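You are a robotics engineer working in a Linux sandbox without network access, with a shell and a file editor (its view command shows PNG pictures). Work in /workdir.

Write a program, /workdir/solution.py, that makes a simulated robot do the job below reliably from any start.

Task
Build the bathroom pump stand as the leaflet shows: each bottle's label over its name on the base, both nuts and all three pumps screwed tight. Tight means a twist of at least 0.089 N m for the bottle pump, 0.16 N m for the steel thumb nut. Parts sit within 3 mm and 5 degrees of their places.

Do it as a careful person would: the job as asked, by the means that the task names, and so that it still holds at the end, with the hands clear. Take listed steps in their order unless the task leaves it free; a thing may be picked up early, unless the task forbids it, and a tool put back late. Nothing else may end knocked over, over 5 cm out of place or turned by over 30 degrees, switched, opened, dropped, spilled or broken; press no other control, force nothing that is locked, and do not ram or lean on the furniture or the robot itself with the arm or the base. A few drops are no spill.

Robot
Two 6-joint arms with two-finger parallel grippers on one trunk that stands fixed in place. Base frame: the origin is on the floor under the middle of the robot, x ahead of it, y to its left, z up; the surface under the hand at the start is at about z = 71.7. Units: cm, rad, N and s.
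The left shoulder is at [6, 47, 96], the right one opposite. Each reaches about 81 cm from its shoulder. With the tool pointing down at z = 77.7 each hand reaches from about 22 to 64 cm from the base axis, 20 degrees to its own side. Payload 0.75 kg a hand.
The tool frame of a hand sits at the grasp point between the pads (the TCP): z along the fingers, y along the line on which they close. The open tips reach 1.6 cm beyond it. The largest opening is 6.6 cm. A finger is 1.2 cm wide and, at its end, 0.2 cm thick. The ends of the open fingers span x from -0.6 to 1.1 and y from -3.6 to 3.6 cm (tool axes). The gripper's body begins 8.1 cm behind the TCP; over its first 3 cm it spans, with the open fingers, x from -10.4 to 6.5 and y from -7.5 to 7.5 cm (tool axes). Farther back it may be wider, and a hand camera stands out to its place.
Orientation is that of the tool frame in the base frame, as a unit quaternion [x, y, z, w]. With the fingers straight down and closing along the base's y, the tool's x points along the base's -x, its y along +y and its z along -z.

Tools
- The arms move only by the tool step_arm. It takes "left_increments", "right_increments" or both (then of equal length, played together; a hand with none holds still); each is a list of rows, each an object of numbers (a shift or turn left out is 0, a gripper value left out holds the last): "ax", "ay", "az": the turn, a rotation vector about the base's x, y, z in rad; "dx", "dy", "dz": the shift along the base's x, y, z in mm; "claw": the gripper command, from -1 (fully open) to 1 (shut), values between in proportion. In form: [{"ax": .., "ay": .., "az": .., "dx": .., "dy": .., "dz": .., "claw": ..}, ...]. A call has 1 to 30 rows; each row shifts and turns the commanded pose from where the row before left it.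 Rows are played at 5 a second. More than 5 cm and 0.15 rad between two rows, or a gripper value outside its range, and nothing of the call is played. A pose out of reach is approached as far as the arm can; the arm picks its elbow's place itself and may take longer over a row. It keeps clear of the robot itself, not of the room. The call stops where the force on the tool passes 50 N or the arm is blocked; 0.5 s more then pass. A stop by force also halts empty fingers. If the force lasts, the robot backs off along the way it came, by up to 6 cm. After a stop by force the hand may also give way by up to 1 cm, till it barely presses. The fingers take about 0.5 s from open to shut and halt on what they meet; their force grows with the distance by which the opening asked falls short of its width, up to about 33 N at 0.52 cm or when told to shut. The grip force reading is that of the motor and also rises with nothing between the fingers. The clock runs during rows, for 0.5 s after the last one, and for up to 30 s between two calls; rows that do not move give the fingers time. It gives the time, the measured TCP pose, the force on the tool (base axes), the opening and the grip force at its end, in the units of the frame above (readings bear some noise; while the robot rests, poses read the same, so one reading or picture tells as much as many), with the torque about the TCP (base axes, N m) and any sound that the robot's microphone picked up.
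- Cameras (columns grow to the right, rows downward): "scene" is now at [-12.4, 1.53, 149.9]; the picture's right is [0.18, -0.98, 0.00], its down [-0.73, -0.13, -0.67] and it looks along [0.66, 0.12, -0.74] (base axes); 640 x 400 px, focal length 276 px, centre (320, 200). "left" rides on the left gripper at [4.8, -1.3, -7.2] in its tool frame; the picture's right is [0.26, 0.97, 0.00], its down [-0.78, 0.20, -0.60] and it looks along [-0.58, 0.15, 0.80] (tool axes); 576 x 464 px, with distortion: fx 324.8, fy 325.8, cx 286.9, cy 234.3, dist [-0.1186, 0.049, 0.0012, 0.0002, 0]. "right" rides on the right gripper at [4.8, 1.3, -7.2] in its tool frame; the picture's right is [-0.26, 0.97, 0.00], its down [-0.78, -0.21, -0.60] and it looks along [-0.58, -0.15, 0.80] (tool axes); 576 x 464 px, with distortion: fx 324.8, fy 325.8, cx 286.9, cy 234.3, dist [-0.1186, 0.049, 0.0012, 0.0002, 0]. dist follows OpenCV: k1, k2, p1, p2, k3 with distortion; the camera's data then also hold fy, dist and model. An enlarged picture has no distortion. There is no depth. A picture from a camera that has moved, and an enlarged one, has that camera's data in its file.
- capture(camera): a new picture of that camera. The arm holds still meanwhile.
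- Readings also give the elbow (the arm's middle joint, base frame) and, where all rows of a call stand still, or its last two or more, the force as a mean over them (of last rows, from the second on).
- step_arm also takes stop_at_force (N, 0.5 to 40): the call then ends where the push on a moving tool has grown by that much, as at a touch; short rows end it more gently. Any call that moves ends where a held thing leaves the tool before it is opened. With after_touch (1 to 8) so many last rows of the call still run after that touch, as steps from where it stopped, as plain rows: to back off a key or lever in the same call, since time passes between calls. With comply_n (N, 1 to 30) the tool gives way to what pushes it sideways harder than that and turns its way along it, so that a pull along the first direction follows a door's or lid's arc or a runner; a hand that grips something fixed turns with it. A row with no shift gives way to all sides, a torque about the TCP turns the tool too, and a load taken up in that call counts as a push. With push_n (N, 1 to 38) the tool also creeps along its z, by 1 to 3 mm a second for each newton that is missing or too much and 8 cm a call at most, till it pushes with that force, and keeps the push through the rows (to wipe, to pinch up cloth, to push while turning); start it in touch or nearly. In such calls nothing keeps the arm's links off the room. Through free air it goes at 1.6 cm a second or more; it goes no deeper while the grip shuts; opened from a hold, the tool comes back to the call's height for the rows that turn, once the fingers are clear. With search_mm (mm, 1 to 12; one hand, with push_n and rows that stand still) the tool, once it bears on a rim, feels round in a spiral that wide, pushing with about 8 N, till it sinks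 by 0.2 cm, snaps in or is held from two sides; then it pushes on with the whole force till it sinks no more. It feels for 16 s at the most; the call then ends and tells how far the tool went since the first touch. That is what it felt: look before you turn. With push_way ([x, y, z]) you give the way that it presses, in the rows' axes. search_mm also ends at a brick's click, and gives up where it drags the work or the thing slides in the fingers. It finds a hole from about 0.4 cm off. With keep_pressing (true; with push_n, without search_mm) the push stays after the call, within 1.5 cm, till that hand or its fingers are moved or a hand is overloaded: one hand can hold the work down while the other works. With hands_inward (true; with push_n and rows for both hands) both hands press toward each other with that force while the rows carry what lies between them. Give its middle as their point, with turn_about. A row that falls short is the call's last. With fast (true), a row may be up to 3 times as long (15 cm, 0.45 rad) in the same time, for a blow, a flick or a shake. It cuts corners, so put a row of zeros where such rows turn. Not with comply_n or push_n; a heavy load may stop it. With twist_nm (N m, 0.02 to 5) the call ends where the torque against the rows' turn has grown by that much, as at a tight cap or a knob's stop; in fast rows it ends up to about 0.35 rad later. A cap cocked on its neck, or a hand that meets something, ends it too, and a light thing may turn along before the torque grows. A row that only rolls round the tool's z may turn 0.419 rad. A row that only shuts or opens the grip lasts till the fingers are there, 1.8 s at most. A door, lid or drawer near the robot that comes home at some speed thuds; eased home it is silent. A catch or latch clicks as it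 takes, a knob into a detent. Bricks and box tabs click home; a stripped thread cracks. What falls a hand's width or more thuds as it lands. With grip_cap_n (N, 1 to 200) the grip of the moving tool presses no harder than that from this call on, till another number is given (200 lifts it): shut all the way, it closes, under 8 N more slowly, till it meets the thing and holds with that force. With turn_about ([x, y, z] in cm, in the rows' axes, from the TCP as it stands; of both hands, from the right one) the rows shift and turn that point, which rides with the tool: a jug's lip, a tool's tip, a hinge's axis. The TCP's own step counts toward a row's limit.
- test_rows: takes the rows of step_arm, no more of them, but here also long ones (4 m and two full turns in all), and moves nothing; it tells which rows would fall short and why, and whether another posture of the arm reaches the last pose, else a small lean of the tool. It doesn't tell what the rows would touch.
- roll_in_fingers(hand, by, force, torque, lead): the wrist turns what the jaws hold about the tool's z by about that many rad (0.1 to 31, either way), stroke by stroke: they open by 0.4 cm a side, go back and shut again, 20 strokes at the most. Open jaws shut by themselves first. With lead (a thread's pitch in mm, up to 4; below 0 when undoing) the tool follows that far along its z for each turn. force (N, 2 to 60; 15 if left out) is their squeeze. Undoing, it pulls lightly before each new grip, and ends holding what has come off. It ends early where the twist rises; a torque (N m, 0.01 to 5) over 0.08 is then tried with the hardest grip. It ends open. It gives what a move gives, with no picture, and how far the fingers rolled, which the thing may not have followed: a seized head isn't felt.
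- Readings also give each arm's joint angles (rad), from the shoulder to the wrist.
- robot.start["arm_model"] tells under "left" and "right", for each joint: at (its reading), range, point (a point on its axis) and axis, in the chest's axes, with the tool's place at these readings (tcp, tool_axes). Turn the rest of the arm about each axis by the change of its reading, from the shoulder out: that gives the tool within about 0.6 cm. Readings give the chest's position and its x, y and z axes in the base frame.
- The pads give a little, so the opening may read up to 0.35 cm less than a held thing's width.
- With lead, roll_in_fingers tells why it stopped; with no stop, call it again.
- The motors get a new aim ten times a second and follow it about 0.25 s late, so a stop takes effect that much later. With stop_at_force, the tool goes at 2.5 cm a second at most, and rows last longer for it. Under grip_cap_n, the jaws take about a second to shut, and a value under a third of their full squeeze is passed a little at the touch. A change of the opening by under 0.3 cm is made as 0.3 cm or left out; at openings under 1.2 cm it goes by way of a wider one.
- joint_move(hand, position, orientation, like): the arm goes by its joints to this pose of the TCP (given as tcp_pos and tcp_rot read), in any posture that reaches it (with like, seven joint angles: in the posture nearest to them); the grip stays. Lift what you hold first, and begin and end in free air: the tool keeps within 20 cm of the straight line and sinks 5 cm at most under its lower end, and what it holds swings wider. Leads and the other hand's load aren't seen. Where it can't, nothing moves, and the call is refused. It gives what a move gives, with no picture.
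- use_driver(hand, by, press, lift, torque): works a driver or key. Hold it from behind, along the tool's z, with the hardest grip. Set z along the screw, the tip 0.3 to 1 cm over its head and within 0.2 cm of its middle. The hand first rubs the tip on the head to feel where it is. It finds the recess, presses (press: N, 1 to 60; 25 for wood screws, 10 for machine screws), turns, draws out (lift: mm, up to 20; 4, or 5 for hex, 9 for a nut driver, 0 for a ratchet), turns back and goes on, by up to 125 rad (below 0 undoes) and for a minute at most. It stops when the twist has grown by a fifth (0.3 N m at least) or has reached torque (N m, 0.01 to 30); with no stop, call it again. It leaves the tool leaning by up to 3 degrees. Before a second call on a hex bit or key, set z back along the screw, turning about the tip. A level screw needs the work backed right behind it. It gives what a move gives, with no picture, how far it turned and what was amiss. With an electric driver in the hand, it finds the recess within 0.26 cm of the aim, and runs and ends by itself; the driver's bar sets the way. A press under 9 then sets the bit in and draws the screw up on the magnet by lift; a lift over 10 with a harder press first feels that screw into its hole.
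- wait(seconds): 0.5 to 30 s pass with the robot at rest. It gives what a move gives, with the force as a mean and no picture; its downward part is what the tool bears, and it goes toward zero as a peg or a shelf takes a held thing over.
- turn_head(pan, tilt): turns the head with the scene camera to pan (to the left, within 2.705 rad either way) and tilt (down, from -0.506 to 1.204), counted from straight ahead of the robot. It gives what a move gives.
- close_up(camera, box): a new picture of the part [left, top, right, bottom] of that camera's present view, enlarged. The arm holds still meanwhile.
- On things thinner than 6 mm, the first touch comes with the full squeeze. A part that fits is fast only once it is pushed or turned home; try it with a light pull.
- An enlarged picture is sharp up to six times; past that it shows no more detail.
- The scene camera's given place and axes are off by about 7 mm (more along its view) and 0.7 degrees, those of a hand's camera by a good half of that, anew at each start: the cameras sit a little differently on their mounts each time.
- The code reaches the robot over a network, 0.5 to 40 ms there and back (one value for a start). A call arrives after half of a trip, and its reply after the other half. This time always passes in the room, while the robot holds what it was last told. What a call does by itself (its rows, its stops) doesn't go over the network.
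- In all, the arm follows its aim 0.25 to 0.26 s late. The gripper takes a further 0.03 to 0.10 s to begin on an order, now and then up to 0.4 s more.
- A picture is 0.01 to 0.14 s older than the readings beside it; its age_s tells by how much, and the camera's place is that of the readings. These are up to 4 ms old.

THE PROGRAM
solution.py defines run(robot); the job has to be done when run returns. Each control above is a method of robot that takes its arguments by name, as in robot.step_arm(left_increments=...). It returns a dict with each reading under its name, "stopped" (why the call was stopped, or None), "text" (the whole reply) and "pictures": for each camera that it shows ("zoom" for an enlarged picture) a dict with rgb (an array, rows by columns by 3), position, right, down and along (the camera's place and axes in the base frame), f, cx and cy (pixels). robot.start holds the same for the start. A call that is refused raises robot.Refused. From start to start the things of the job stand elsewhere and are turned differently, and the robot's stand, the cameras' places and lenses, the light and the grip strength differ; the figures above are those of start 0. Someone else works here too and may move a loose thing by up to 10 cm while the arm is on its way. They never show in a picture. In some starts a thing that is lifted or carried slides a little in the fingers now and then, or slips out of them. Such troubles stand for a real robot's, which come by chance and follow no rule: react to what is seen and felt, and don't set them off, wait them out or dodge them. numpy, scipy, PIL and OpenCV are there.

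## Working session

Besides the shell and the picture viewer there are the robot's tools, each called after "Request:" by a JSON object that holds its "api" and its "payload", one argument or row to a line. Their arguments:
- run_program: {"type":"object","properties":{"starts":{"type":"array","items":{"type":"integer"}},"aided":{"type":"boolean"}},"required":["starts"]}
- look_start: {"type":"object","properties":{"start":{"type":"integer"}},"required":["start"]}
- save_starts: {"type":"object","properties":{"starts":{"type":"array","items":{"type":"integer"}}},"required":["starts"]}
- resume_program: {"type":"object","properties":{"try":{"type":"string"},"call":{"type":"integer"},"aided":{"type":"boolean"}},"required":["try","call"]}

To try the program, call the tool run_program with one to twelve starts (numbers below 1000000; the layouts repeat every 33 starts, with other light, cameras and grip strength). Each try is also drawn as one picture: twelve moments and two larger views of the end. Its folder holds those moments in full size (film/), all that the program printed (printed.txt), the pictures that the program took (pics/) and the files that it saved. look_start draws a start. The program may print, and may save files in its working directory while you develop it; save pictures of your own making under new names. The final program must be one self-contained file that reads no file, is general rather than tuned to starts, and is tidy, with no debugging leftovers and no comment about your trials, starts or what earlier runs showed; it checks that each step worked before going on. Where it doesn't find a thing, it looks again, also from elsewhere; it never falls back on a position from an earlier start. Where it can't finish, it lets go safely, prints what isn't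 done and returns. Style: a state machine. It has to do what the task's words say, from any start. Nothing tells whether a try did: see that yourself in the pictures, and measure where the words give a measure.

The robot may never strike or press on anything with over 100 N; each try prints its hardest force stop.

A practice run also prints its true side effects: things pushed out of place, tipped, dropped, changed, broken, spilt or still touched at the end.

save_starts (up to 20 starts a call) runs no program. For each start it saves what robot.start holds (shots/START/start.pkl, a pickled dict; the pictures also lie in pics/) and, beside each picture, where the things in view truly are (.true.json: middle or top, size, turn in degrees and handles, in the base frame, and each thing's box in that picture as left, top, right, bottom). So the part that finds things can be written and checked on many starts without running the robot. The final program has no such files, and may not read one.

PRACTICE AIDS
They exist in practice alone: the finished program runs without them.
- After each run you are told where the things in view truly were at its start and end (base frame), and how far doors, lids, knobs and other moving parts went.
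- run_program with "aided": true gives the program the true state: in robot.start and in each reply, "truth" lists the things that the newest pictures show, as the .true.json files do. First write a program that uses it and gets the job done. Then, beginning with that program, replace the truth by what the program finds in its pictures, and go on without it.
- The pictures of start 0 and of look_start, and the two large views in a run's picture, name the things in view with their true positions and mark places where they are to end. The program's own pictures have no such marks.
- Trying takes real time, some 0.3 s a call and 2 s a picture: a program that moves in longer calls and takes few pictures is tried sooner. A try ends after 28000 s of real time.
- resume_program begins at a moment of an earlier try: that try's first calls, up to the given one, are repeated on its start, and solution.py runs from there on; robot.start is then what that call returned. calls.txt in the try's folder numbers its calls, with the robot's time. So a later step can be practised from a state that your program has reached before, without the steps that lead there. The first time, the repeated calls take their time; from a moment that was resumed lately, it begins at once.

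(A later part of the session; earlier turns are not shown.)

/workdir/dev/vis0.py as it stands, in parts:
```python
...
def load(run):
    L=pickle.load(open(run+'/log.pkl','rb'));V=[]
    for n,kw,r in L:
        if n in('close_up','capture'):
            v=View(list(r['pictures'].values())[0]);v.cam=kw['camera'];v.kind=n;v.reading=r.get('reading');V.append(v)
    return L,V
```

```bash
cd /workdir && cat src/g_plan.py
```

```text
# ---------------------------------------------------------------------------------------------
# Planning grasps and ways
# ---------------------------------------------------------------------------------------------

FREE, TIGHT = 2.0, 0.15
PARK = np.array([-0.9, -0.6, 2.05, 0.0, 1.7, 0.0])
TIP_CORNERS = np.c_[box_corners((-0.15, -0.65, 1.0), (0.87, 0.65, 1.6)), np.ones(8)]
PALM_CORNERS = np.c_[PALM.corners, np.ones(32)]
# The play that the joints need for aiming a part at the stand.
STAND_PLAY = np.array([0.05, 0.07, 0.15, 0.05, 0.05, 0.08, 0.03])
# How far a thing is lifted straight up to come free of the stand.
DRAW = {"bottle": 3.0, "plate": 3.2, "nut": 1.6, "pump": 11.3, "holder": 0.8}

# A grasp: the tool's pose in the thing's frame, the width between the pads, and if it suits the stand.
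Grasp = collections.namedtuple("Grasp", "tool width cost mounts", defaults=(0.0, True))
Load = collections.namedtuple("Load", "thing grasp body origin")
# A visit takes or leaves a thing at a pose. Its two ways are shifts that lead out to free air.
Visit = collections.namedtuple("Visit", "arm grasp where slot opening empty_way loaded_way cost")


def pinches(point, width, depth, closings, leans, cost=0.0, pad=PAD_X, cant=0.0):
    """Grasps round a point, closing across the thing's z and leaning about the line of closing."""
    return [Grasp(pose(point) @ turn_z(2 * PI * k / closings) @ turn_x(cant) @ turn_y(PI + lean)
                  @ shift(-pad, 0, -depth), width, cost + 0.8 * abs(lean) + 12 * abs(cant))
            for k in range(closings) for lean in sorted({s * rad(a) for a in leans for s in (-1, 1)})]


@functools.lru_cache(None)
def grasps_of(name):
    """The grasps of a kind of thing in which the fingers touch it with their pads alone."""
    if name == "bottle":
        found = (pinches((0, 0, 10.2), 2 * BOTTLE_HALF, 0.7, 4, (0, 20, 45, 65, 90))
                 + pinches((0, 0, 12.6), 2 * NECK_RADIUS, 1.0, 24, (0, 20, 40, 55), 0.6))
        found += [grasp._replace(mounts=False) for z, cost in ((6, 1), (2.5, 2))
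                  for grasp in pinches((0, 0, z), 2 * BOTTLE_HALF, 0.7, 4, (45, 65, 90, 115, 135), cost)]
    elif name == "plate":
        found = [grasp for x in (0, -3.1, 3.1, -6, 6, -9, 9, -11.5, 11.5) for cant in (0, -0.13, 0.13, -0.26, 0.26)
                 for grasp in pinches((x, 0, 0.25), 4.8, 1.1 - 1.4 * abs(cant), 2, (0, 15, 30, 42),
                                      0.4 * abs(x) + max(abs(x) - 6, 0), cant=cant)]
        found += [grasp for x in (0, -3.1, 3.1) for grasp in pinches((x, 0, 0.4), 4.8, 1.37, 2, (0,), 4 + abs(x))]
        found += [grasp._replace(mounts=False) for x in (-10, 10)
                  for grasp in pinches((x, 0, 0.25), 5.55, 1.05, 4, (0, 15, 25), 8) if abs(grasp.tool[0, 1]) > 0.5]
    elif name == "holder":
        found = [grasp for x in (0, -2, 2, -4, 4) for cant in (0, -0.15, 0.15)
                 for grasp in pinches((x, 0, 10.3), 5.0, 0.7 - 2.5 * abs(cant), 2, (0, 15, 30, 45),
                                      0.6 * abs(x), cant=cant)]
        found += [grasp for x in (-10.65, 10.65) for grasp in pinches((x, 0, 5), 5.0, 0.7, 2, (60, 90, 120), 2)
                  if grasp.tool[0, 2] * x < 0]
    elif name == "base":
        found = [grasp for x in (0, -1, 1, -2, 2)
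                 for grasp in pinches((x, 0, 1.7), 5.4, 0.9, 2, (0, 5, 10, 20), 0.3 * abs(x))]
        found += [grasp for x in (-POST_X, POST_X) for grasp in pinches((x, 0, 10.8), 1.18, 1.0, 24, (0, 20, 35))]
    elif name == "nut":
        found = (pinches((0, 0, 0.9), 2 * NUT_RADIUS, 1.0, 24, (0,), pad=0)
                 + pinches((0, 0, 0.95), 2 * NUT_RADIUS, 1.1, 24, (20, 40, 55), 0.3))
        found += [grasp._replace(mounts=False) for grasp in pinches((0, 0, 0.6), 2 * NUT_RADIUS, 1.2, 12, (140, 180))]
    else:
        found = pinches((0, 0, 0.8), 2 * COLLAR_RADIUS, 1.0, 24, (105, 120, 140), -1)
        for z, width, cost in ((-1.25, 1.12, 1), (-4.5, 0.44, 3), (-8, 0.44, 4)):
            found += pinches((0, 0, z), width, 1.0, 24, (40, 65, 90, 115, 140), cost)
        found += [Grasp(turn @ shift(1.15, 0, 0.8) @ turn_y(-PI / 2) @ turn_z(s * PI / 2) @ shift(-PAD_X, 0, -1.2),
                        COLLAR_TOP, 3.5) for turn in turned(EYE, 2 * PI, PI / 12) for s in (-1, 1)]
        found = [grasp._replace(mounts=False) for grasp in found]
        found += pinches((0, 0, 0.8), 2 * COLLAR_RADIUS, 1.0, 24, (30, 45, 60, 75, 90), -0.4)
    body = KINDS[name].shape.solid
    return [g for g in found if fingers_solid(round(g.width + 0.5, 1)).at(g.tool).gap(body, 0.3) > 0.12]


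class Planner:
    def __init__(self, arms, world):
        self.arms, self.world = arms, world

    def room(self, arm, q, opening, obstacles, limit=FREE, load=None, floor=None):
        """The least room round the hand, the forearm and the load, up to a limit."""
        parts = list(zip(arm.parts(q, opening), (0, 0.6, 0.8)))
        if load:
            parts.append((load.body.at(arm.forward(q) @ inv(load.grasp.tool)), 0))
        for part, margin in parts:
            height = part.low[2] - margin - (self.world.table if floor is None else floor)
            limit = min(limit, height if height < TIGHT else max(1, height - 1))
            for obstacle in obstacles:
                limit = min(limit, part.gap(obstacle, max(limit, 0) + margin + 0.01) - margin)
        return limit

    def _walk(self, arm, tool, offsets, opening, obstacles, floor, least, carried):
        """Yields for one shift of the hand after another its room, and if all is free there, till it is barred."""
        joints = arm.inverse(np.array([pose(offset) @ tool for offset in offsets]))
        for offset, q, usable in zip(offsets, joints, arm.passable(joints) & (arm.slack(joints).min(1) > least - 0.12)):
            room = free = self.room(arm, q, opening, obstacles, floor=floor) if usable else -np.inf
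            if room < least:
                return
            if carried:
                solid = carried[0].at(pose(offset))
                gaps = np.array([solid.gap(obstacle, FREE) for obstacle in obstacles])
                if (gaps < carried[1]).any():
                    return
                free = min(room, gaps.min(), solid.low[2] - floor - 1)
            yield room, free >= FREE

    def way_out(self, arm, tool, opening, obstacles, floor, least=TIGHT, lift=0.0, carried=None):
        """The shifts that lead the hand up by lift and on to free air, with their cost; or None.

        carried is the solid in the hand, with the gap that it has to keep from each obstacle.
        """
        setting = opening, obstacles, floor, least
        rise = spaced((0, 0, 0), UP * lift, 0.4 if lift < 1 else 1.2)
        rooms = [room for room, _ in self._walk(arm, tool, rise, *setting, carried if lift < 1 else None)]
        if len(rooms) < len(rise):
            return None
        back, home = -tool[:3, 2], unit((arm.shoulder - tool[:3, 3]) * (1, 1, 0))
        directions = [(0, UP), (0.3, back)] if carried else [(0, back), (0.3, UP)]
        directions.append((0.5, unit(UP + 0.5 * home)))
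        if carried or least < 0:
            level = [turn_z(angle)[:3, :3] @ home for angle in rad([0, 30, -30, 60, -60, 90, -90, 135, -135, 180])]
            directions += [(0.8, way) for way in level] + [(1.0, unit(way + 0.7 * UP)) for way in level]
        best = None
        for extra, direction in directions:
            offsets = rise[-1] + np.outer((0.5, 1, 1.6, 2.3, *np.arange(3, 24, 1.3)), direction)
            tightest = min(rooms)
            for offset, (room, free) in zip(offsets, self._walk(arm, tool, offsets, *setting, carried)):
                tightest = min(tightest, room)
                cost = extra + 3 * max(0, 1 - tightest) ** 2 + 0.02 * norm(offset)
                if best and cost > best[1] - 0.1:
                    break
                if free:
                    best = ([rise[-1], offset] if lift else [offset]), cost
                    break
        return best

    def visit(self, arm, thing, grasp, where, slot=None, bold=False):
        """How the arm gets to and from the thing at this pose, or None. Bold, it may nudge small parts."""
        tool, solid = where @ grasp.tool, self.world.body(thing).at(where)
        small = [t for t in self.world.nuts + self.world.pumps if bold and t.slot is None]
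        others, floor = self.world.solids(thing, *small), min(self.world.table, solid.low[2])
        q, least = arm.inverse(tool), 0 if bold else TIGHT
        openings = [min(FULL_OPENING, grasp.width + play) for play in (2.2, 1.4, 0.8)]
        rooms = [self.room(arm, q, opening, others + [solid], floor=floor) for opening in openings]
        opening = openings[int(np.argmax(rooms))]
        empty = max(rooms) >= least and self.way_out(arm, tool, opening, others + [solid], floor, least)
        if not empty:
            return None
        if thing is self.world.base:
            return Visit(arm, grasp, where, slot, opening, empty[0], [], empty[1])
        if self.world.on_stand(where):
            lifts, gaps = [DRAW[thing.kind.name]], 0.6
        else:
            lifts, gaps = [0.8, 0], np.array([solid.gap(other, 0.5) for other in others]) - (0.3 if bold else 0.06)
        for extra, lift in enumerate(lifts):
            loaded = self.way_out(arm, tool, grasp.width, others, floor, least, lift, (solid, gaps))
            if loaded:
                return Visit(arm, grasp, where, slot, opening, empty[0], loaded[0], empty[1] + loaded[1] + extra)
        return None

    def strains(self, poses, grasps, lift):
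        """For each pose, and each grasp by each arm, the strain of being there and a little above."""
        tools, widths, costs, mounts = (np.array(column) for column in zip(*grasps))
        result = np.full((len(poses), len(self.arms), len(grasps)), np.inf)
        for row, where in zip(result, poses):
            placed = where @ tools
            tips = (placed[:, 2] @ TIP_CORNERS.T).min(1) - np.abs(placed[:, 2, 1]) * widths / 2
            fits = np.minimum(tips, (placed[:, 2] @ PALM_CORNERS.T).min(1) - 0.6) > self.world.table - 0.1
            play = STAND_PLAY if self.world.on_stand(where) else 0.03
            if self.world.on_stand(where):
                fits &= mounts
            both = np.array([placed[fits], shift(z=lift) @ placed[fits]])
            for cells, arm in zip(row, self.arms):
                cells[fits] = arm.strain(arm.inverse(both), play).max(0) + costs[fits]
        return result.reshape(len(poses), -1)

    def can_take(self, thing):
        grasps = grasps_of(thing.kind.name)
        strains = self.strains([thing.pose], grasps, 0.8)[0]
        hands = list(itertools.product(self.arms, grasps))
        easiest = [hands[k] for k in strains.argsort() if strains[k] < 20]
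        return any(self.visit(arm, thing, grasp, thing.pose) for arm, grasp in easiest)

    def blockers(self, thing):
        """The loose things that have to go before this one can be taken, the nearest first."""
        movable = self.world.loose + [self.world.holder]
        gaps = {t: thing.solid.gap(t.solid, 18) for t in movable if t.solid and t is not thing}
        result = sorted((t for t in gaps if gaps[t] < 18), key=lambda t: (t is not self.world.holder, -gaps[t]))
        for spared in [None] + result:
            with self.world.supposing(gone=[t for t in result if t is not spared]):
                free = self.can_take(thing)
            if free:
                result = [t for t in result if t is not spared]
            elif spared is None:
                return []
        return sorted(result, key=gaps.get)

    def route(self, thing, bearer=None, aside=None, bold=False):
        """The first two visits of the easiest way to bring a thing to its slot, or None.

        It may be put down and taken anew twice on its way. bearer is the arm that already holds
        it. With aside it first has to go to a place on the table that this function accepts.
        """
        grasps = grasps_of(thing.kind.name) + ([bearer.load.grasp] if bearer else [])
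        stops = functools.partial(Stops, self, thing, grasps, bold)
        slots, extra = self.world.slots(thing)
        origin = stops([thing.pose], [0], 0.8)
        goal = stops([self.world.base.pose @ slot for slot in slots], extra, DRAW[thing.kind.name] + 1, slots)
        if bearer:
            origin.begin_in(bearer)
        visits = None if aside else cheapest_visits([origin, goal])
        if visits or not (bearer or bold or self.can_take(thing)):
            return visits
        spots, extra = self.world.spots(thing, bearer.load.origin if bearer else thing.pose)
        if not spots:
            return None
        table = stops(spots, extra, 3.0)
        if not aside:
            return cheapest_visits([origin, table, goal]) or cheapest_visits([origin, table, table, goal])
        for _ in range(40):
            visits = cheapest_visits([origin, table, goal]) or cheapest_visits([origin, table])
            if not visits or aside(visits[1].where):
                return visits
            table.shun(visits[1].where)
        return None

    def awkwardness(self, where):
        """How badly a stand at this pose suits the arms: up to 0 all is well, from 1 on it should be moved.

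        The plate needs room beside the robot's deck, and each thread an arm that reaches it from above.
        A stand that points at an arm and ends just out of its reach leaves no table for handing parts over.
        """
        wrists = put(where, [(x, 0, 16 + HAND_LENGTH) for x in (-POST_X, *self.world.pockets, POST_X)])
        reaches = np.array([norm(wrists - arm.shoulder, axis=1) for arm in self.arms])
        near = self.world.deck.high[0] + 2.3 - put(where, PLATE.solid.corners)[:, 0].min()
        far = (reaches.min(0).max() - 57.5) / 2.2
        in_the_way = max(min(3.2 - abs(reach.max() - 75.3), np.ptp(reach) - 20) for reach in reaches)
        return max(near, far, in_the_way)

    def slide(self):
        """The two visits that shift the empty base over free table to where it suits the arms better, or None.

        Held by its middle pocket it can go any way; held by a post it can only be drawn lengthwise.
        """
        base, others, steps = self.world.base, self.world.solids(self.world.base), range(-8, 9)
        gaps, present = [base.solid.gap(other, 2.5) - 0.1 for other in others], self.awkwardness(base.pose)

        def berth(move):
            return base.pose @ shift(*move[:2]) @ turn_z(move[2] / POST_X)

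        def is_free(move):
            solids = [BASE.solid.at(berth(share * move)) for share in (1, 0.75, 0.5, 0.25)]
            return all(solid.gap(other, 2.5) > gap for solid in solids for other, gap in zip(others, gaps))

        for by_post in (False, True):
            moves = np.array(list(itertools.product(steps, *([[0], [0]] if by_post else [steps, range(-6, 7, 2)]))))
            costs = norm(moves, axis=1) + [10 * (max(-0.5, self.awkwardness(berth(move))) - present) for move in moves]
            best = list(itertools.islice((k for k in costs.argsort() if costs[k] < -2 and is_free(moves[k])), 40))
            if best:
                grasps = [grasp for grasp in grasps_of("base") if (grasp.width < 2) == by_post]
                stops = functools.partial(Stops, self, base, grasps, False, lift=3.0)
                visits = cheapest_visits([stops([base.pose], [0]), stops(list(map(berth, moves[best])), costs[best])])
                if visits:
                    return visits
        return None

    def escape(self, arm):
        """The shifts that lead from where the hand is to free air without getting tighter, or None."""
        tool, load = arm.tool, arm.load
        others = self.world.solids(load and load.thing)
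        least = min(-0.1, self.room(arm, arm.q, arm.opening, others) - 0.2)
        lift, carried = 0, None
        if load:
            where = tool @ inv(load.grasp.tool)
            solid = load.body.at(where)
            carried = solid, np.array([solid.gap(other, 0.5) for other in others]) - 0.2
            if self.world.on_stand(where):
                seat = self.world.base.pose @ self.world.slots(load.thing)[0][0]
                lift = max(1, seat[2, 3] + DRAW[load.thing.kind.name] - where[2, 3])
        found = self.way_out(arm, tool, arm.opening, others, self.world.table, least, lift, carried)
        return found and found[0]

    def travel(self, arm, goal, margin=4.0):
        """Joint angles, from the arm's own to the goal, between which it can glide, or None."""
        obstacles, opening = self.world.solids(arm.load and arm.load.thing), arm.opening
        ends = [arm.q, goal]
        places = [arm.forward(q)[:3, 3] for q in ends]
        rooms = [self.room(arm, q, opening, obstacles, margin, arm.load) - 0.4 for q in ends]

        def roomy(q):
            place = arm.forward(q)[:3, 3]
            need = min(margin, *(room + 0.12 * norm(place - end) for room, end in zip(rooms, places)))
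            return self.room(arm, q, opening, obstacles, need, arm.load) >= need

        vias = [arm.solve(shift(z=z) @ arm.forward(q)) for q in ends for z in (4, 10)]
        for q, share in itertools.product(ends + [np.mean(ends, 0)], (0.2, 0.5, 1)):
            vias.append(q + share * (np.array([0, -0.45, 1.7, 0, 0, 0]) - q) * (0, 1, 1, 0, 0, 0))
        vias += [np.r_[q[0], -0.45, 1.7, 0, 1.5, q[5] / 2] for q in ends]
        scatter = np.random.default_rng(0).normal(scale=np.outer(np.linspace(0.05, 0.3, 90), (1, 1, 1, 2, 2, 2)))
        nodes, least = list(ends), np.minimum(arm.slack(arm.q), 0) - 0.05

        @functools.lru_cache(None)
        def open_between(a, b):
            path = arm.sweep(nodes[a], nodes[b], 2.0, 0.12)[:-1]
            return all((arm.slack(q) > least).all() and roomy(q) for k in (0, 2, 1, 3) for q in path[k::4])

        for batch in (vias, np.vstack([q + scatter for q in ends])):
            nodes += [q for q in batch if q is not None and (arm.slack(q) > 0).all() and roomy(q)]
            scaled = np.array(nodes) * (1.5, 1.5, 1, 0.6, 0.6, 0.5)
            path = shortest_open_path(0.3 + norm(scaled[:, None] - scaled, axis=2), open_between)
            if path:
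                return [nodes[k] for k in path]
        return None

    def stroke(self, thing, thread, turns, rise):
        """The best grip from above for one of these clockwise turns of a mounted thing, or None.

        Gives a visit, and the least and the most turn that the hand can make from it.
        """
        angles, options, opening = np.arange(-59, 60) * 0.1, [], thread.width + 1.4
        swings = np.array([nudged(thing.pose, np.r_[0, 0, 0, -angle * UP]) for angle in angles])
        for arm, closing, lean in itertools.product(self.arms, thread.closings, rad([0, -7, 7, -14, 14, -22, 22])):
            tool = shift(z=thread.height - 1) @ turn_z(closing) @ turn_y(PI + lean) @ shift(-PAD_X, 0, -1)
            joints = arm.inverse(swings @ tool)
            strain = np.maximum(arm.strain(joints), arm.strain(arm.inverse(shift(z=rise) @ swings @ tool)))
            if np.isfinite(strain[59]):
                barred = ~np.isfinite(strain) | ~(np.abs(joints - joints[59])[:, 5] < np.abs(angles) + 0.5)
                span = [way * 0.1 * (np.argmax(np.r_[barred[59::way], True]) - 1) for way in (-1, 1)]
                for turn, angle in zip(turns, np.clip(turns, *span)):
                    cost = (25 * abs(lean) + abs(turn - angle) + 0.1 * abs(turn) + strain[59 + int(5 * angle)]
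                            + 0.5 * norm(arm.q[:3] - joints[59, :3]))
                    if abs(angle) >= min(0.45, abs(turn)):
                        options.append((cost, arm, Grasp(tool, thread.width), angle, span))
        for _, arm, grasp, angle, span in sorted(options, key=lambda option: option[0])[:12]:
            ways = [self.way_out(arm, swings[k] @ grasp.tool, opening, obstacles, self.world.table)
                    for k, obstacles in ((59, self.world.solids()), (59 + int(10 * angle), self.world.solids(thing)))]
            if all(ways):
                return Visit(arm, grasp, thing.pose, thing.slot, opening, ways[0][0], [rise * UP], 0), span
        return None

    def viewpoint(self, arm, points, distance, others, wish, margin=3.0):
        """Joint angles from which the hand's camera sees these points well, or None.

        wish gives a cost for each direction toward the camera and each posture.
        """
        middle = points.mean(0)
        sights = np.array([pose(middle) @ turn_z(azimuth) @ turn_y(PI + tilt) @ shift(z=-distance * farther)
                           for farther in (1, 1.3, 1.7) for tilt in rad([14, 30, 46, 60, 70])
                           for azimuth in np.arange(12) * PI / 6 + 6 * tilt])
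        eyes = sights[:, :3, 3]
        rolls = np.array([roll @ turn_x(-0.31) @ inv(arm.camera_mount) for roll in turned(EYE, 2 * PI, PI / 8)])
        joints = arm.inverse(sights[:, None] @ rolls)
        moves = np.abs(joints - arm.q) @ (0.3, 0.3, 0.3, 0.15, 0.15, 0.12)
        costs = (0.5 * arm.strain(joints) + np.nan_to_num(moves + wish(unit(eyes - middle)[:, None], joints))
                 + 2.5 * (norm(eyes - middle, axis=1, keepdims=True) / distance - 1))
        obstacles, tested = self.world.solids(), set()
        for _ in range(600):
            row, column = np.unravel_index(costs.argmin(), costs.shape)
            if costs[row, column] > 30:
                break
            if row not in tested:
                tested.add(row)
                hidden = np.any([solid.hides(points, eyes[row]) for solid in others], 0).mean()
                costs[row] += 6 * hidden if hidden < 0.85 else np.inf
            elif self.room(arm, joints[row, column], arm.opening, obstacles, margin) < margin:
                costs[row, column] = np.inf
            else:
                return joints[row, column]
        return None


class Stops:
    """Poses at which a thing may be taken or left, with a cost for each pose (row) and each hand (column).

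    A hand is an arm with a grasp. The costs begin as guesses and are put right as visits are tried.
    """

    def __init__(self, planner, thing, grasps, bold, poses, extra, lift, slots=None):
        self.planner, self.thing, self.bold, self.poses, self.slots = planner, thing, bold, np.array(poses), slots
        self.hands, self.visits = list(itertools.product(planner.arms, grasps)), {}
        self.sides = np.array([arm.sign for arm, _ in self.hands])
        self.costs = planner.strains(poses, grasps, lift) + np.c_[extra]

    def begin_in(self, bearer):
        self.costs[0] = [0 if arm is bearer and grasp is bearer.load.grasp else np.inf for arm, grasp in self.hands]
        self.visits[0, self.costs.argmin()] = None

    def try_visit(self, row, column):
        """Plans one visit. If it is hard, that arm's other visits to the same spot of table get dearer."""
        arm, grasp = self.hands[column]
        visit = self.planner.visit(arm, self.thing, grasp, self.poses[row], self.slots and self.slots[row], self.bold)
        self.visits[row, column] = visit
        self.costs[row, column] += 0.7 * visit.cost - 0.5 if visit else np.inf
        near = norm(self.poses[:, :2, 3] - self.poses[row, :2, 3], axis=1) < 3
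        if not (self.slots or near.all()):
            self.costs[np.ix_(near, self.sides == arm.sign)] += 0.04 * min(visit.cost, 2) if visit else 0.08

    def shun(self, where):
        """Bars this pose, and makes those like it dearer."""
        apart = norm((self.poses - where) * (8, 8, 8, 1), axis=(1, 2))
        self.costs += np.c_[np.where(apart > 0, 1.5 * np.exp(-apart / 10), np.inf)]


def cheapest_visits(stages):
    """The first two visits of the cheapest chain that leads through one of each of these stops, or None."""
    links = [np.flatnonzero(np.isfinite(before.costs).any(0) & np.isfinite(after.costs).any(0))
             for before, after in zip(stages, stages[1:])]
    patience = 5000 if stages[0].bold else 1500
    for _ in range(patience if all(map(len, links)) else 0):
        chain = cheapest_chain(stages, links)
        untried = [(stops, row, column) for stops, row, column in chain if (row, column) not in stops.visits]
        if not untried:
            return [stops.visits[row, column] for stops, row, column in chain[:2]] or None
        stops, row, column = min(untried, key=lambda entry: len(entry[0].poses))
        stops.try_visit(row, column)
    return None


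def cheapest_chain(stages, links):
    """Picks a row at each of the stops, and from the columns of each link one that leads to the next.

    Gives (stops, row, column) for both ends of each link, or nothing if every chain is barred.
    """
    totals, choices = np.zeros(len(stages[0].poses)), []
    for before, after, columns in zip(stages, stages[1:], links):
        leaving = totals[:, None] + before.costs[:, columns]
        arriving = leaving.min(0) + after.costs[:, columns]
        totals = arriving.min(1)
        choices.append((before, after, columns, leaving, arriving))
    row, chain = totals.argmin(), []
    if not np.isfinite(totals[row]):
        return []
    for before, after, columns, leaving, arriving in reversed(choices):
        k = arriving[row].argmin()
        source = leaving[:, k].argmin()
        chain = [(before, source, columns[k]), (after, row, columns[k])] + chain
        row = source
    return chain


def shortest_open_path(lengths, is_open):
    """The shortest chain of open links from node 0 to node 1, or None."""
    for _ in range(900):
        totals, before = dijkstra(lengths, indices=0, return_predecessors=True)
        if np.isinf(totals[1]):
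            break
        path = [1]
        while path[0]:
            path.insert(0, before[path[0]])
        shut = next((link for link in sorted(zip(path, path[1:]), key=min) if not is_open(*link)), None)
        if not shut:
            return path
        lengths[shut] = np.inf
    return None
```

```bash
cd /workdir && cat src/e_arm.py
```

```text
# ---------------------------------------------------------------------------------------------
# The arms
# ---------------------------------------------------------------------------------------------

UPPER_ARM, FOREARM, HAND_LENGTH = np.array([5.955, 0.0, 30.0]), 30.0, 19.976
JOINT_LOW = np.array([-1.6, -1.3, 0.4, -2.8, 0.22, -2.95])
JOINT_HIGH = np.array([1.9, 1.19, 2.8, 2.8, 2.12, 2.95])
# How far each joint gives way to the weight on it, and how far friction keeps it behind its command.
SAG = np.array([0.0, 0.0093, 0.014, 0.04, 0.03, 0.0])
FRICTION = np.array([0.0045, 0.0025, 0.002, 0.001, 0.0, 0.005])
FRICTION_BY_WEIGHT = np.array([0.0, 0.0057, 0.006, 0.012, 0.0, 0.0])
FLEX = rad([0.0, 0.08, 0.33, 1.0, 0.6, 0.0])
# An arm's errors: its joints' offsets, its camera's place, its mounting, and how much it flexes.
ERROR_SPREAD = np.r_[0.02, 0.012, 0.012, 0.05, 0.05, 0.05, 0.3, 0.3, 0.6, 0.005, 0.005, 0.005,
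                     0.4, 0.4, 0.3, 0.005, 0.005, 0.3]
FULL_OPENING = 6.6


def weight_on_joints(q):
    """How strongly the arm's own weight turns each joint."""
    pitch = q[1] + q[2]
    s, c = np.sin(pitch), np.cos(pitch)
    elbow = s + 0.2 * (s * np.cos(q[4]) + c * np.cos(q[3]) * np.sin(q[4]))
    return np.array([0, 1.35 * np.sin(q[1] + 0.196) + elbow, elbow, -0.2 * s * np.sin(q[3]) * np.sin(q[4]),
                     0.2 * (c * np.sin(q[4]) + s * np.cos(q[3]) * np.cos(q[4])), 0])


class Kinematics:
    """One arm's geometry, and the errors between its readings and where it truly is."""

    def __init__(self, side, start):
        self.side, self.sign = side, -1 if side == "left" else 1
        self.shoulder = np.round(start["chest position"], 1) + (6, -47 * self.sign, 0)
        self.mount = inv(self.tool_reading(start)) @ camera_pose(start["pictures"][side])
        self.set_errors(np.zeros(len(ERROR_SPREAD)))

    def set_errors(self, errors):
        self.errors = errors
        self.root = pose(self.shoulder) @ from_vector(np.r_[errors[12:17], 0])
        self.camera_mount = self.mount @ from_vector(errors[6:12])

    def tool_reading(self, reply):
        axes = Rotation.from_quat(reply[self.side + "_tcp_rot"]).as_matrix()
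        return pose(reply[self.side + "_tcp_pos"], axes)

    def frames(self, q, root=None):
        """The poses of shoulder, elbow, wrist and tool."""
        upper = (self.root if root is None else root) @ turn_z(self.sign * q[0]) @ turn_y(q[1])
        elbow = upper @ pose(UPPER_ARM) @ turn_y(q[2])
        wrist = elbow @ shift(z=FOREARM) @ turn_z(self.sign * q[3]) @ turn_y(q[4])
        return upper, elbow, wrist, wrist @ turn_z(self.sign * q[5]) @ shift(z=HAND_LENGTH)

    def forward(self, q):
        return self.frames(q)[3]

    def nominal(self, reading):
        """The tool's pose as the robot itself reckons it."""
        return self.frames(reading, pose(self.shoulder))[3]

    def jacobian(self, q):
        """The tool's nudge for a turn of each joint."""
        upper, elbow, wrist, tool = self.frames(q)
        axes = np.array([self.sign * UP, upper[:3, 1], elbow[:3, 1], self.sign * elbow[:3, 2], wrist[:3, 1],
                         self.sign * wrist[:3, 2]])
        places = np.array([m[:3, 3] for m in (upper, upper, elbow, wrist, wrist, wrist)])
        return np.c_[np.cross(axes, tool[:3, 3] - places), axes].T

    def joint_reading(self, reply):
        """The joint angles that agree best with all readings of a reply."""
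        q = np.delete(reply[self.side + "_joint angles"], 2)
        trust = np.array([0.05, 0.05, 0.05, 0.6, 0.6, 0.6])
        slope = trust[:, None] * self.jacobian(q)
        gap = trust * difference(self.tool_reading(reply), self.nominal(q))
        return q + np.linalg.solve(slope.T @ slope + np.eye(6), slope.T @ gap)

    def inverse(self, tool):
        """The joint angles for one tool pose or many, elbow up and wrist bent forward; NaN if too far."""
        tool = inv(self.root) @ tool
        x, y, z = np.moveaxis(tool[..., :3, 3] - HAND_LENGTH * tool[..., :3, 2], -1, 0)
        length, bend = norm(UPPER_ARM), np.arctan2(UPPER_ARM[0], UPPER_ARM[2])
        cosine = (x * x + y * y + z * z - length ** 2 - FOREARM ** 2) / (2 * length * FOREARM)
        elbow, waist = np.arccos(np.where(np.abs(cosine) < 1, cosine, np.nan)), np.arctan2(y, x)
        lean = np.arctan2(np.hypot(x, y), z) - np.arctan2(FOREARM * np.sin(elbow), length + FOREARM * cosine)
        cw, sw, cp, sp = (f(angle)[..., None] for angle in (waist, lean + elbow) for f in (np.cos, np.sin))
        outward, w1 = cw * tool[..., 0, :3] + sw * tool[..., 1, :3], cw * tool[..., 1, :3] - sw * tool[..., 0, :3]
        w0, w2 = cp * outward - sp * tool[..., 2, :3], sp * outward + cp * tool[..., 2, :3]
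        return np.stack([self.sign * waist, lean - bend, elbow + bend, self.sign * np.arctan2(w1[..., 2], w0[..., 2]),
                         np.arccos(np.clip(w2[..., 2], -1, 1)), self.sign * np.arctan2(w2[..., 1], -w2[..., 0])], -1)

    def offsets(self, reading):
        return self.errors[:6] + FLEX * (1 + self.errors[17]) * weight_on_joints(reading)

    def true_joints(self, reading):
        return reading + self.offsets(reading)

    def reading_for(self, q):
        return q - self.offsets(q - self.errors[:6])

    def camera(self, q):
        return self.forward(q) @ self.camera_mount

    def slack(self, q):
        """How far each joint is from the end of its range, and the hand's back from the forearm."""
        reading = q - self.errors[:6]
        bend, roll = q[..., 4:5], q[..., 5:]
        folded = 10.4 * np.sin(bend) * -np.cos(roll) - 8.9 * np.cos(bend)
        return np.concatenate([np.minimum(reading - JOINT_LOW, JOINT_HIGH - reading), (12.4 - folded) / 6], -1)

    def strain(self, q, play=0.03):
        """The cost of postures: infinite where a joint has less play left than this."""
        slack = np.nan_to_num(self.slack(q), nan=-1.0)
        cost = (np.clip(1 - slack / 0.25, 0, 1) ** 2).sum(-1) + np.abs(q) @ (0, 0, 0, 0.2, 0, 0.05)
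        return np.where((slack > play).all(-1), cost, np.inf)

    def solve(self, tool):
        """The true joint angles for a tool pose within the joints' ranges, or None."""
        q = self.inverse(tool)
        return q if (self.slack(q) > 0).all() else None


class Mishap(Exception):
    """A step didn't go as planned."""


class Arm(Kinematics):
    """Moves one arm along joint paths, making up for its sag and friction."""

    def __init__(self, rig, side):
        super().__init__(side, rig.reply)
        self.rig, self.load, self.idle_torque = rig, None, None
        self.forget_command()

    @property
    def reading(self):
        return self.joint_reading(self.rig.reply)

    @property
    def q(self):
        return self.true_joints(self.reading)

    @property
    def tool(self):
        return self.forward(self.q)

    @property
    def opening(self):
        return self.rig.reply[self.side + "_gripper_width"]

    @property
    def holds(self):
        return self.load is not None and self.opening > max(0.06, 0.6 * self.load.grasp.width - 0.15)

    @staticmethod
    def command_for(goal, step):
        """The command that brings the joints to rest at this reading, at the end of this step."""
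        weight = weight_on_joints(goal)
        lead = np.sign(step) * (np.abs(step) > 2e-4) * (FRICTION + FRICTION_BY_WEIGHT * np.abs(weight))
        return goal - SAG * weight + lead

    def forget_command(self, push=(0, 0, 0)):
        """Takes the command from the readings, after the robot has set it by itself while pushing this way."""
        self.goal = self.reading
        self.aim = self.command_for(self.goal, np.linalg.lstsq(self.jacobian(self.goal), np.r_[push, 0, 0, 0])[0])

    def take_stock(self):
        """With nothing touching the hand, learns from where the joints rest where the command stands."""
        lag, self.goal = self.goal - self.reading, self.reading
        distance = norm(self.jacobian(self.goal)[:3] @ lag)
        self.aim = self.aim - lag / max(1.0, distance / 1.6)
        if distance > 2.4:
            raise Mishap("the hand is held back")

    def rows(self, path, fast=False):
        rows, (longest, widest) = [], (14.0, 0.43) if fast else (4.7, 0.14)
        for q in path:
            goal = self.reading_for(q)
            aim = self.command_for(goal, goal - self.goal)
            change = difference(self.nominal(aim), self.nominal(self.aim))
            count = int(max(norm(change[:3]) / longest, norm(change[3:]) / widest)) + 1
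            tools = [self.nominal(a) for a in np.linspace(self.aim, aim, count + 1)]
            for before, after in zip(tools, tools[1:]):
                numbers = difference(after, before) * (10, 10, 10, 1, 1, 1)
                rows.append(dict(zip(("dx", "dy", "dz", "ax", "ay", "az"), numbers.tolist())))
            self.goal, self.aim = goal, aim
        return rows

    def play(self, rows, **options):
        for first in range(0, len(rows), 30):
            reply = self.rig.call("step_arm", **{self.side + "_increments": rows[first:first + 30]}, **options)
            if reply["stopped"] or "out of reach" in reply["text"]:
                self.forget_command()
                if reply["stopped"] or len(rows) > 1:
                    raise Mishap(reply["stopped"] or "out of reach")

    def follow(self, path, free=True, fast=False, rest=1, **options):
        """Runs through a list of true joint angles; free tells that nothing touches the hand."""
        if fast:
            options["fast"] = True
        self.play(self.rows(path, fast) + [{"dx": 0.0}] * rest, **options)
        if free:
            self.take_stock()

    def sweep(self, a, b, length=4.0, angle=0.13):
        """Joint angles from a (left out) to b, so close that the tool moves little between them."""
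        tools = [self.forward(q) for q in np.linspace(a, b, 5)]
        changes = np.array([difference(m, n) for m, n in zip(tools, tools[1:])])
        count = int(4 * max(norm(changes[:, :3], axis=1).max() / length, norm(changes[:, 3:], axis=1).max() / angle))
        return list(np.linspace(a, b, count + 2)[1:])

    def glide(self, postures):
        """Moves swiftly through these postures, easing off at each."""
        path = []
        for a, b in zip(postures, postures[1:]):
            count = len(self.sweep(a, b, 6.0 if self.load else 8.0, 0.28 if self.load else 0.38)) + 2
            pace = np.minimum(np.minimum(np.arange(count), np.arange(count)[::-1]) + 1, 3)
            path += list(a + np.outer(np.cumsum(pace) / pace.sum(), b - a))
        self.follow(path, fast=True)

    def passable(self, path):
        """Tells for each posture of a path whether it follows smoothly, and strains no joint's range anew."""
        smooth = np.abs(np.diff(path, axis=0, prepend=path[:1])).max(1) < 0.5
        return smooth & (self.slack(path) > np.minimum(self.slack(path[0]), 0) - 0.025).all(1)

    def line(self, a, b, length=1.0):
        """Joint angles that take the tool straight from pose a (left out) to b."""
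        change = difference(b, a)
        count = int(max(norm(change[:3]) / length, norm(change[3:]) / 0.1)) + 1
        path = self.inverse(np.array([nudged(a, change * k / count) for k in range(count + 1)]))
        if not self.passable(path).all():
            raise Mishap("the arm has no straight way to its aim")
        return list(path[1:])

    def fine_step(self, q, held, target, leeway):
        """Joint angles near q that bring the frame held in the hand to its target.

        The waist and the elbow stick and slip, so they are left out where the leeway (a nudge)
        allows it.
        """
        for joints in ([3, 4], [3, 4, 5], [1, 3, 4], [1, 3, 4, 5], [0, 1, 3, 4, 5], list(range(6))):
            result = q.copy()
            for _ in range(3):
                tool = self.forward(result)
                slope = self.jacobian(result)
                slope[:3] += np.cross(slope[3:].T, tool[:3, :3] @ held[:3, 3]).T
                miss = difference(target, tool @ held)
                result[joints] += np.linalg.lstsq(slope[:, joints] / leeway[:, None], miss / leeway)[0]
            if (np.abs(difference(target, self.forward(result) @ held)) < leeway).all():
                break
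        if np.abs(result - q).max() > 0.5:
            raise Mishap("the arm has no way to its aim")
        return result

    def steer(self, held, target, leeway, tolerance, tries):
        """In free air, corrects the arm till the held frame is sideways within the tolerance; gives its miss."""
        miss, stalled = difference(target, self.tool @ held), 0.0
        for _ in range(tries):
            if norm(miss[:2]) < tolerance and (np.abs(miss[2:]) < leeway[2:]).all():
                break
            step = self.fine_step(self.q, held, target, leeway) - self.q
            step[4] *= 0.5 if abs(step[4]) < 0.006 else 1
            self.follow(self.sweep(self.q, self.q + step, 1.2))
            miss = difference(target, self.tool @ held)
            stalled += miss[:3]
            if norm(stalled) > 2.4:
                raise Mishap("the hand is held back")
        return miss

    def press(self, held, target, leeway, length=0.4):
        """Leads the held frame toward a target that it may not get to; gives where it got."""
        start = self.true_joints(self.goal)
        self.follow(self.sweep(start, self.fine_step(start, held, target, leeway), length), free=False)
        return self.tool @ held

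    def bear_down(self, depth):
        """Presses straight down, by leading each joint as far as it would give way to such a force."""
        start = self.true_joints(self.goal)
        rise = self.jacobian(start)[2]
        self.follow(self.sweep(start, start - depth * SAG * rise / (SAG @ rise ** 2), 0.4), free=False)

    def relax(self):
        """Stops pressing, so that the hand won't jump when it lets go."""
        self.goal = self.reading
        self.follow([self.q], free=False, rest=0)

    def set_opening(self, width, **options):
        self.play([{"claw": float(np.clip(1 - 2 * width / FULL_OPENING, -1, 1))}], **options)

    def twist(self, held, angle):
        """Turns the held frame clockwise about its z axis; gives the torque that then acts against it."""
        q = self.true_joints(self.goal)
        start = self.forward(q) @ held
        targets = np.array([start @ turn_z(-step) for step in np.linspace(0, angle, int(abs(angle) / 0.41) + 2)[1:]])
        path = self.inverse(targets @ inv(held))
        if not (self.slack(path) > -0.07).all():
            raise Mishap("the hand can't turn that far")
        if abs(held[2, 2]) > 0.998:
            leeway = np.array([0.01, 0.01, 0.1, 0.06, 0.06, 0.01])
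            path = [self.fine_step(np.r_[q[:3], exact[3:]], held, target, leeway)
                    for exact, target in zip(path, targets)]
        self.follow(path, free=False, fast=True, rest=0)
        return -np.dot(self.rig.reply[self.side + "_wrist_torque"], self.tool_reading(self.rig.reply)[:3, 2])

    def feel_idling(self):
        """In free air, learns the torque that the wrist reads from its own friction."""
        way = max((1, -1), key=lambda w: self.slack(self.q + (0, 0, 0, 0, 0, 0.4 * w * self.sign))[5:].min())
        self.idle_torque = np.mean([abs(self.twist(turn_x(PI), way * angle)) for angle in [0.1] * 4 + [-0.1] * 4])

    def parts(self, q, opening):
        """The solids of fingers, palm and forearm."""
        _, elbow, _, tool = self.frames(q)
        return [fingers_solid(round(opening, 1)).at(tool), PALM.at(tool), FOREARM_SOLID.at(elbow)]


class Rig:
    """The robot, its last readings and its two arms."""

    def __init__(self, robot):
        self.robot, self.reply = robot, robot.start
        self.arms = [Arm(self, "left"), Arm(self, "right")]

    def call(self, name, **arguments):
        reply = getattr(self.robot, name)(**arguments)
        if "left_tcp_pos" in reply:
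            self.reply = reply
        return reply


class Calibration:
    """Finds the errors of both arms, and the base's pose, from hand-camera sights of the base."""

    BASE_SPREAD = np.array([1.5, 1.5, 1.5, 0.03])
    SIGHT_FLOOR = np.diag(np.square([0.03, 0.03, 0.03, 0.0015, 0.0015, 0.0015]))

    def __init__(self, arms, base):
        self.arms, self.first_base, self.base = list(arms), base, base
        self.sights, self.state = [], np.zeros(4 + 2 * len(ERROR_SPREAD))

    def sight(self, arm, reading, view, fit):
        """A fit as the base's pose in the camera, with the matrix that weighs its error."""
        axes = np.kron(np.eye(2), fit.pose[:3, :3])
        covariance = 4 * np.linalg.inv(axes.T @ fit.information @ axes + 0.1 * np.eye(6)) + self.SIGHT_FLOOR
        weight = np.linalg.cholesky(np.linalg.inv(covariance)).T
        return arm, reading, inv(view.camera) @ fit.pose, weight

    def _adopt(self, state):
        x, y, z, yaw = state[:4] * self.BASE_SPREAD
        self.state, self.base = state, nudged(self.first_base, np.array([x, y, z, 0, 0, yaw]))
        for arm, errors in zip(self.arms, state[4:].reshape(2, -1)):
            arm.set_errors(errors * ERROR_SPREAD)

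    def misfits(self):
        return np.array([weight @ to_vector(inv(arm.camera(arm.true_joints(reading)) @ seen) @ self.base)
                         for arm, reading, seen, weight in self.sights])

    def update(self):
        def residuals(state):
            self._adopt(state)
            misfits = self.misfits()
            return np.r_[(misfits / (1 + (misfits ** 2).sum(1, keepdims=True) / 16) ** 0.4).ravel(), state]

        self._adopt(least_squares(residuals, self.state, method="lm", xtol=1e-4, ftol=1e-4).x)
```

```bash
cd /workdir && cat > dev/q_1.py <<'E'
import pickle,numpy as np,sys
np.set_printoptions(precision=2,suppress=True,linewidth=200)
r=sys.argv[1];a,b=int(sys.argv[2]),int(sys.argv[3]);side=sys.argv[4];key=sys.argv[5]
d='/workdir/runs/%03d_start%s'%(int(r.split('.')[0]),r.split('.')[1])
S,L=pickle.load(open(d+'/log.pkl','rb'))
for n,name,kw,R in L:
    if a<=n<=b and not isinstance(R,str):
        s=''
        if R['pictures'] and 'truth' in R:
            for t in R['truth']:
                if t['name'].startswith(key) or t['name'].startswith('pump stand b'): s+=f" {t['name'][:12]}{np.array(t['centre'])} y{t['yaw']} t{t['tilt']}"
        print(n,name,R.get(side+'_tcp_pos'),R.get(side+'_wrist_force'),R.get(side+'_gripper_width'),s)
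        if 'search_mm' in kw: print(R['text'][-500:])
E
python3 dev/q_1.py 53.352 426 462 right steel; grep -n "def see_stand" -A62 src/h_eyes.py
```

```text
426 close_up None None None  pump stand b[34.   3.4 79. ] y84.0 t0 steel thumb [32.9 -8.1 85.3] y-135.0 t0 steel thumb [35.  14.9 89. ] y-109.0 t2
427 close_up None None None  pump stand b[34.   3.4 79. ] y84.0 t0 steel thumb [32.9 -8.1 85.3] y-135.0 t0 steel thumb [35.  14.9 89. ] y-109.0 t2
428 close_up None None None  pump stand b[34.   3.4 79. ] y84.0 t0 steel thumb [32.9 -8.1 85.3] y-135.0 t0 steel thumb [34.9 14.9 89. ] y-109.0 t2
429 step_arm [34.35, 14.37, 88.63] [0.7, 2.2, 3.5] 2.32 
430 close_up None None None  pump stand b[34.   3.4 79. ] y84.0 t0 steel thumb [32.9 -8.1 85.3] y-135.0 t0 steel thumb [35.2 14.8 87.5] y-109.0 t2
431 close_up None None None  pump stand b[34.   3.4 79. ] y84.0 t0 steel thumb [32.9 -8.1 85.3] y-135.0 t0 steel thumb [35.2 14.8 87.5] y-109.0 t2
432 close_up None None None  pump stand b[34.   3.4 79. ] y84.0 t0 steel thumb [32.9 -8.1 85.3] y-135.0 t0 steel thumb [35.2 14.8 87.5] y-109.0 t2
433 step_arm [34.29, 14.54, 88.21] [-3.9, -7.4, 2.1] 2.32 
434 step_arm [34.31, 14.57, 87.67] [-7.1, -17.1, 8.6] 2.32 
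435 step_arm [34.32, 14.6, 88.66] [3.1, 10.8, -4.7] 2.32 
436 close_up None None None  pump stand b[34.   3.4 79. ] y84.0 t0 steel thumb [32.9 -8.1 85.3] y-135.0 t0 steel thumb [35.2 15.  87.6] y-108.0 t2
437 close_up None None None  pump stand b[34.   3.4 79. ] y84.0 t0 steel thumb [32.9 -8.1 85.3] y-135.0 t0 steel thumb [35.2 15.  87.6] y-108.0 t2
438 close_up None None None  pump stand b[34.   3.4 79. ] y84.0 t0 steel thumb [32.9 -8.1 85.3] y-135.0 t0 steel thumb [35.2 15.  87.6] y-108.0 t2
439 step_arm [34.44, 14.55, 88.32] [-0.9, -4.5, 2.6] 2.32 
440 step_arm [34.22, 14.7, 88.23] [3.8, 13.0, -0.4] 2.32 
441 step_arm [34.37, 14.41, 88.16] [-0.5, -2.6, -1.8] 2.32 
442 step_arm [34.26, 14.53, 88.18] [-1.5, -3.0, -2.1] 2.32 
443 step_arm [34.32, 14.56, 87.66] [-4.8, -9.7, 8.0] 2.32 
444 step_arm [34.29, 14.54, 88.62] [0.8, 4.5, -6.1] 2.32 
445 close_up None None None  pump stand b[34.   3.4 79. ] y84.0 t0 steel thumb [32.9 -8.1 85.3] y-135.0 t0 steel thumb [35.2 15.  87.5] y-108.0 t2
446 close_up None None None  pump stand b[34.   3.4 79. ] y84.0 t0 steel thumb [32.9 -8.1 85.3] y-135.0 t0 steel thumb [35.2 15.  87.5] y-108.0 t2
447 close_up None None None  pump stand b[34.   3.4 79. ] y84.0 t0 steel thumb [32.9 -8.1 85.3] y-135.0 t0 steel thumb [35.2 15.  87.5] y-108.0 t2
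448 step_arm [34.41, 14.57, 88.13] [-4.8, -17.3, 1.5] 2.32 
449 step_arm [34.34, 14.59, 88.26] [-3.3, -10.5, -2.6] 2.32 
450 step_arm [34.23, 14.8, 87.73] [5.3, 17.0, -0.8] 2.32 
451 step_arm [34.43, 15.88, 86.42] [-1.2, -4.2, -0.6] 2.32 
ce: 32.1
right_joint angles: [1.255, 0.932, 0.0, 0.939, -0.667, 0.656, -2.232]
right_elbow: [14.63, -20.71, 109.09]
right joints allow a turn about the tool's z of: [5.236, -0.698]
the right tool went since the first touch: [0.11, 0.86, -1.31]
chest position: [0.01, 0.0, 95.99]
chest axes: [[1.0, 0.0, 0.0], [0.0, 1.0, 0.0], [0.0, 0.0, 1.0]]
head pan, tilt: [-0.002, 0.951]
stopped in row 2 (right hand): it sank and bears again, or is held from two sides; the commanded pose is now the measured one
452 step_arm [34.48, 15.9, 86.6] [-1.2, -3.8, -4.3] 2.32 
453 step_arm [34.55, 16.02, 86.71] [1.0, 5.0, -2.8] 4.64 
454 step_arm [32.67, 14.52, 91.08] [6.3, 16.9, -3.2] 4.64 
455 close_up None None None  pump stand b[34.   3.4 79. ] y84.0 t0 steel thumb [32.9 -8.1 85.3] y-135.0 t0 steel thumb [ 9.4 15.4  8.4] y-145.0 t84
456 close_up None None None  pump stand b[34.   3.4 79. ] y84.0 t0 steel thumb [32.9 -8.1 85.3] y-135.0 t0 steel thumb [ 9.1 15.5  5.9] y-165.0 t90
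457 step_arm [16.67, -61.02, 108.03] [5.4, -2.4, 3.9] 4.64 
458 step_arm [16.64, -61.0, 108.03] [5.1, -1.6, 3.8] 4.64 
459 close_up None None None  pump stand b[34.   3.4 79. ] y84.0 t0 steel thumb [32.9 -8.1 85.3] y-135.0 t0 steel thumb [-76.3  52.6   1.4] y-63.0 t91
460 step_arm [16.64, -61.0, 108.03] [5.3, -2.3, 2.7] 4.64 
461 close_up None None None  pump stand b[34.   3.4 79. ] y84.0 t0 steel thumb [32.9 -8.1 85.3] y-135.0 t0 steel thumb [-76.3  52.6   1.4] y-63.0 t91
462 step_arm [16.64, -61.0, 108.02] [4.3, -3.0, 4.0] 4.64 
470:    def see_stand(self, arm, spot):
471-        """Finds where the stand is for this arm, above all at this spot; gives both cameras' views."""
472-        world, load = self.world, arm.load and arm.load.thing
473-        if load:
474-            world.move(load, arm.tool @ inv(arm.load.grasp.tool))
475-        if not (self.drift and self.drift.holds_for(arm)):
476-            self.drift = Drift(arm)
477-        points = FINISHED_STAND.at(world.base.pose).points
478-        far = self.scene(np.vstack([points, load.solid.points]) if load else points, 0.5)
479-        near = self.hand(arm, points, 20)
480-        if not self._track_stand(far):
481-            raise Mishap("the stand isn't where it was")
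482-        seen, (shape, members) = self.stand_seen, world.stand()
483-        fit = Fit(shape, nudged(seen, self.drift.nudge), [near], (0.15, 0.15, 0.05, 0.002, 0.002, 0.006), 0.45,
484-                  world.solids(*members), spot)
485-        if fit.count > 15 and fit.quality > 0.5:
486-            self.drift.add(seen, fit, difference(fit.pose, seen), spot, (0.04, 0.04, 0.08, 0.01, 0.01, 0.004))
487-        if load:
488-            fit = self._fit_swing(arm, far, seen @ inv(nudged(seen, self.drift.nudge)), (0.2, 0.2, 0.04))
489-            if fit:
490-                self.drift.add(seen, fit, difference(load.pose, fit.pose), spot, (0.05, 0.05, 0.08, 0.03, 0.03, 0.004))
491-        world.move(world.base, nudged(seen, self.drift.nudge))
492-        far.camera = world.base.pose @ inv(seen) @ far.camera
493-        return [near, far]
494-
495-    def _fit_mounted(self, thing, guess, views):
496-        """The pose of a part that should be on the stand, or None if it isn't there."""
497-        others, spread = self.world.solids(thing), (0.15, 0.15, 0.3, 0.03, 0.03, 0.08)
498-        foot = shift(z=self.world.table - guess[2, 3]) @ levelled(guess)
499-        if thing in self.world.nuts:
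500-            starts = [guess] + [foot @ shift(z=NUT_SEAT + rise) for rise in (0, NUT_TRAVEL / 2, NUT_TRAVEL)]
501-            fits = [Fit(NUT, start, views, spread, 0.4, others) for start in starts]
502-            guess = starts[np.argmax([f.quality + 0.08 * (f is fits[0]) for f in fits])]
503-        if thing in self.world.pumps:
504-            starts = [guess] + [foot @ shift(z=PUMP_SEAT + rise) for rise in (0, PUMP_TRAVEL)]
505-            starts += [foot @ turn @ shift(0, -0.2, SEAT + BOTTLE_TOP + 0.1) @ turn_x(0.12) @ turn.T
506-                       for turn in turned(EYE, 2 * PI, PI / 4)]
507-            fits = [Fit(PUMP_BODY, start, views, (*spread[:5], 0.001), 0.4, others) for start in starts]
508-            guess = spout_turn(max(fits, key=lambda f: f.quality + 0.05 * (f is fits[0])).pose, views, others, 0.6)
509-        fit = Fit(thing.kind.shape, guess, views, spread, 0.3 if thing in self.world.pumps else 0.4, others)
510-        if fit.quality < thing.kind.quality and thing.kind.name in ASKEW:
511-            chart = Chart(views[-1], (guess[:2, 3] - 1.8, guess[:2, 3] + 1.8), self.world.table, others)
512-            upright = levelled(pose((0, 0, guess[2, 3] - self.world.table), guess[:3, :3]))
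513-            starts = [found for local in ASKEW[thing.kind.name]
514-                      for found in candidates(thing.kind.patterns[0], [upright @ local], [chart], 1)]
515-            for _, start in sorted(starts, key=lambda pair: -pair[0])[:10]:
516-                other = Fit(thing.kind.shape, start, views, (0.5, 0.5, 0.1, 0.1, 0.1, 0.1), 0.5, others)
517-                fit = other if other.quality > max(fit.quality + 0.08, 0.9 * thing.kind.quality) else fit
518-        return fit.pose if fit.quality > 0.75 * thing.kind.quality else None
519-
520-    def see_mounted(self, arm, thing):
521-        local = inv(self.world.base.pose) @ thing.pose
522-        views = self.see_stand(arm, thing.pose)
523-        return self._fit_mounted(thing, self.world.base.pose @ local, views)
524-
525-    def misplaced(self):
526-        """The mounted parts that the scene camera doesn't find in their places."""
527-        views = [self.scene(FINISHED_STAND.at(self.world.base.pose).points, 0.5)]
528-        seen = {thing: self._fit_mounted(thing, thing.pose, views) for thing in self.world.mounted}
529-        return [thing for thing, where in seen.items() if where is None or self.world.slot_at(thing, where) is None]
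530-
531-    def see_load(self, arm):
532-        """Finds how the thing in the hand sits in the fingers."""
```

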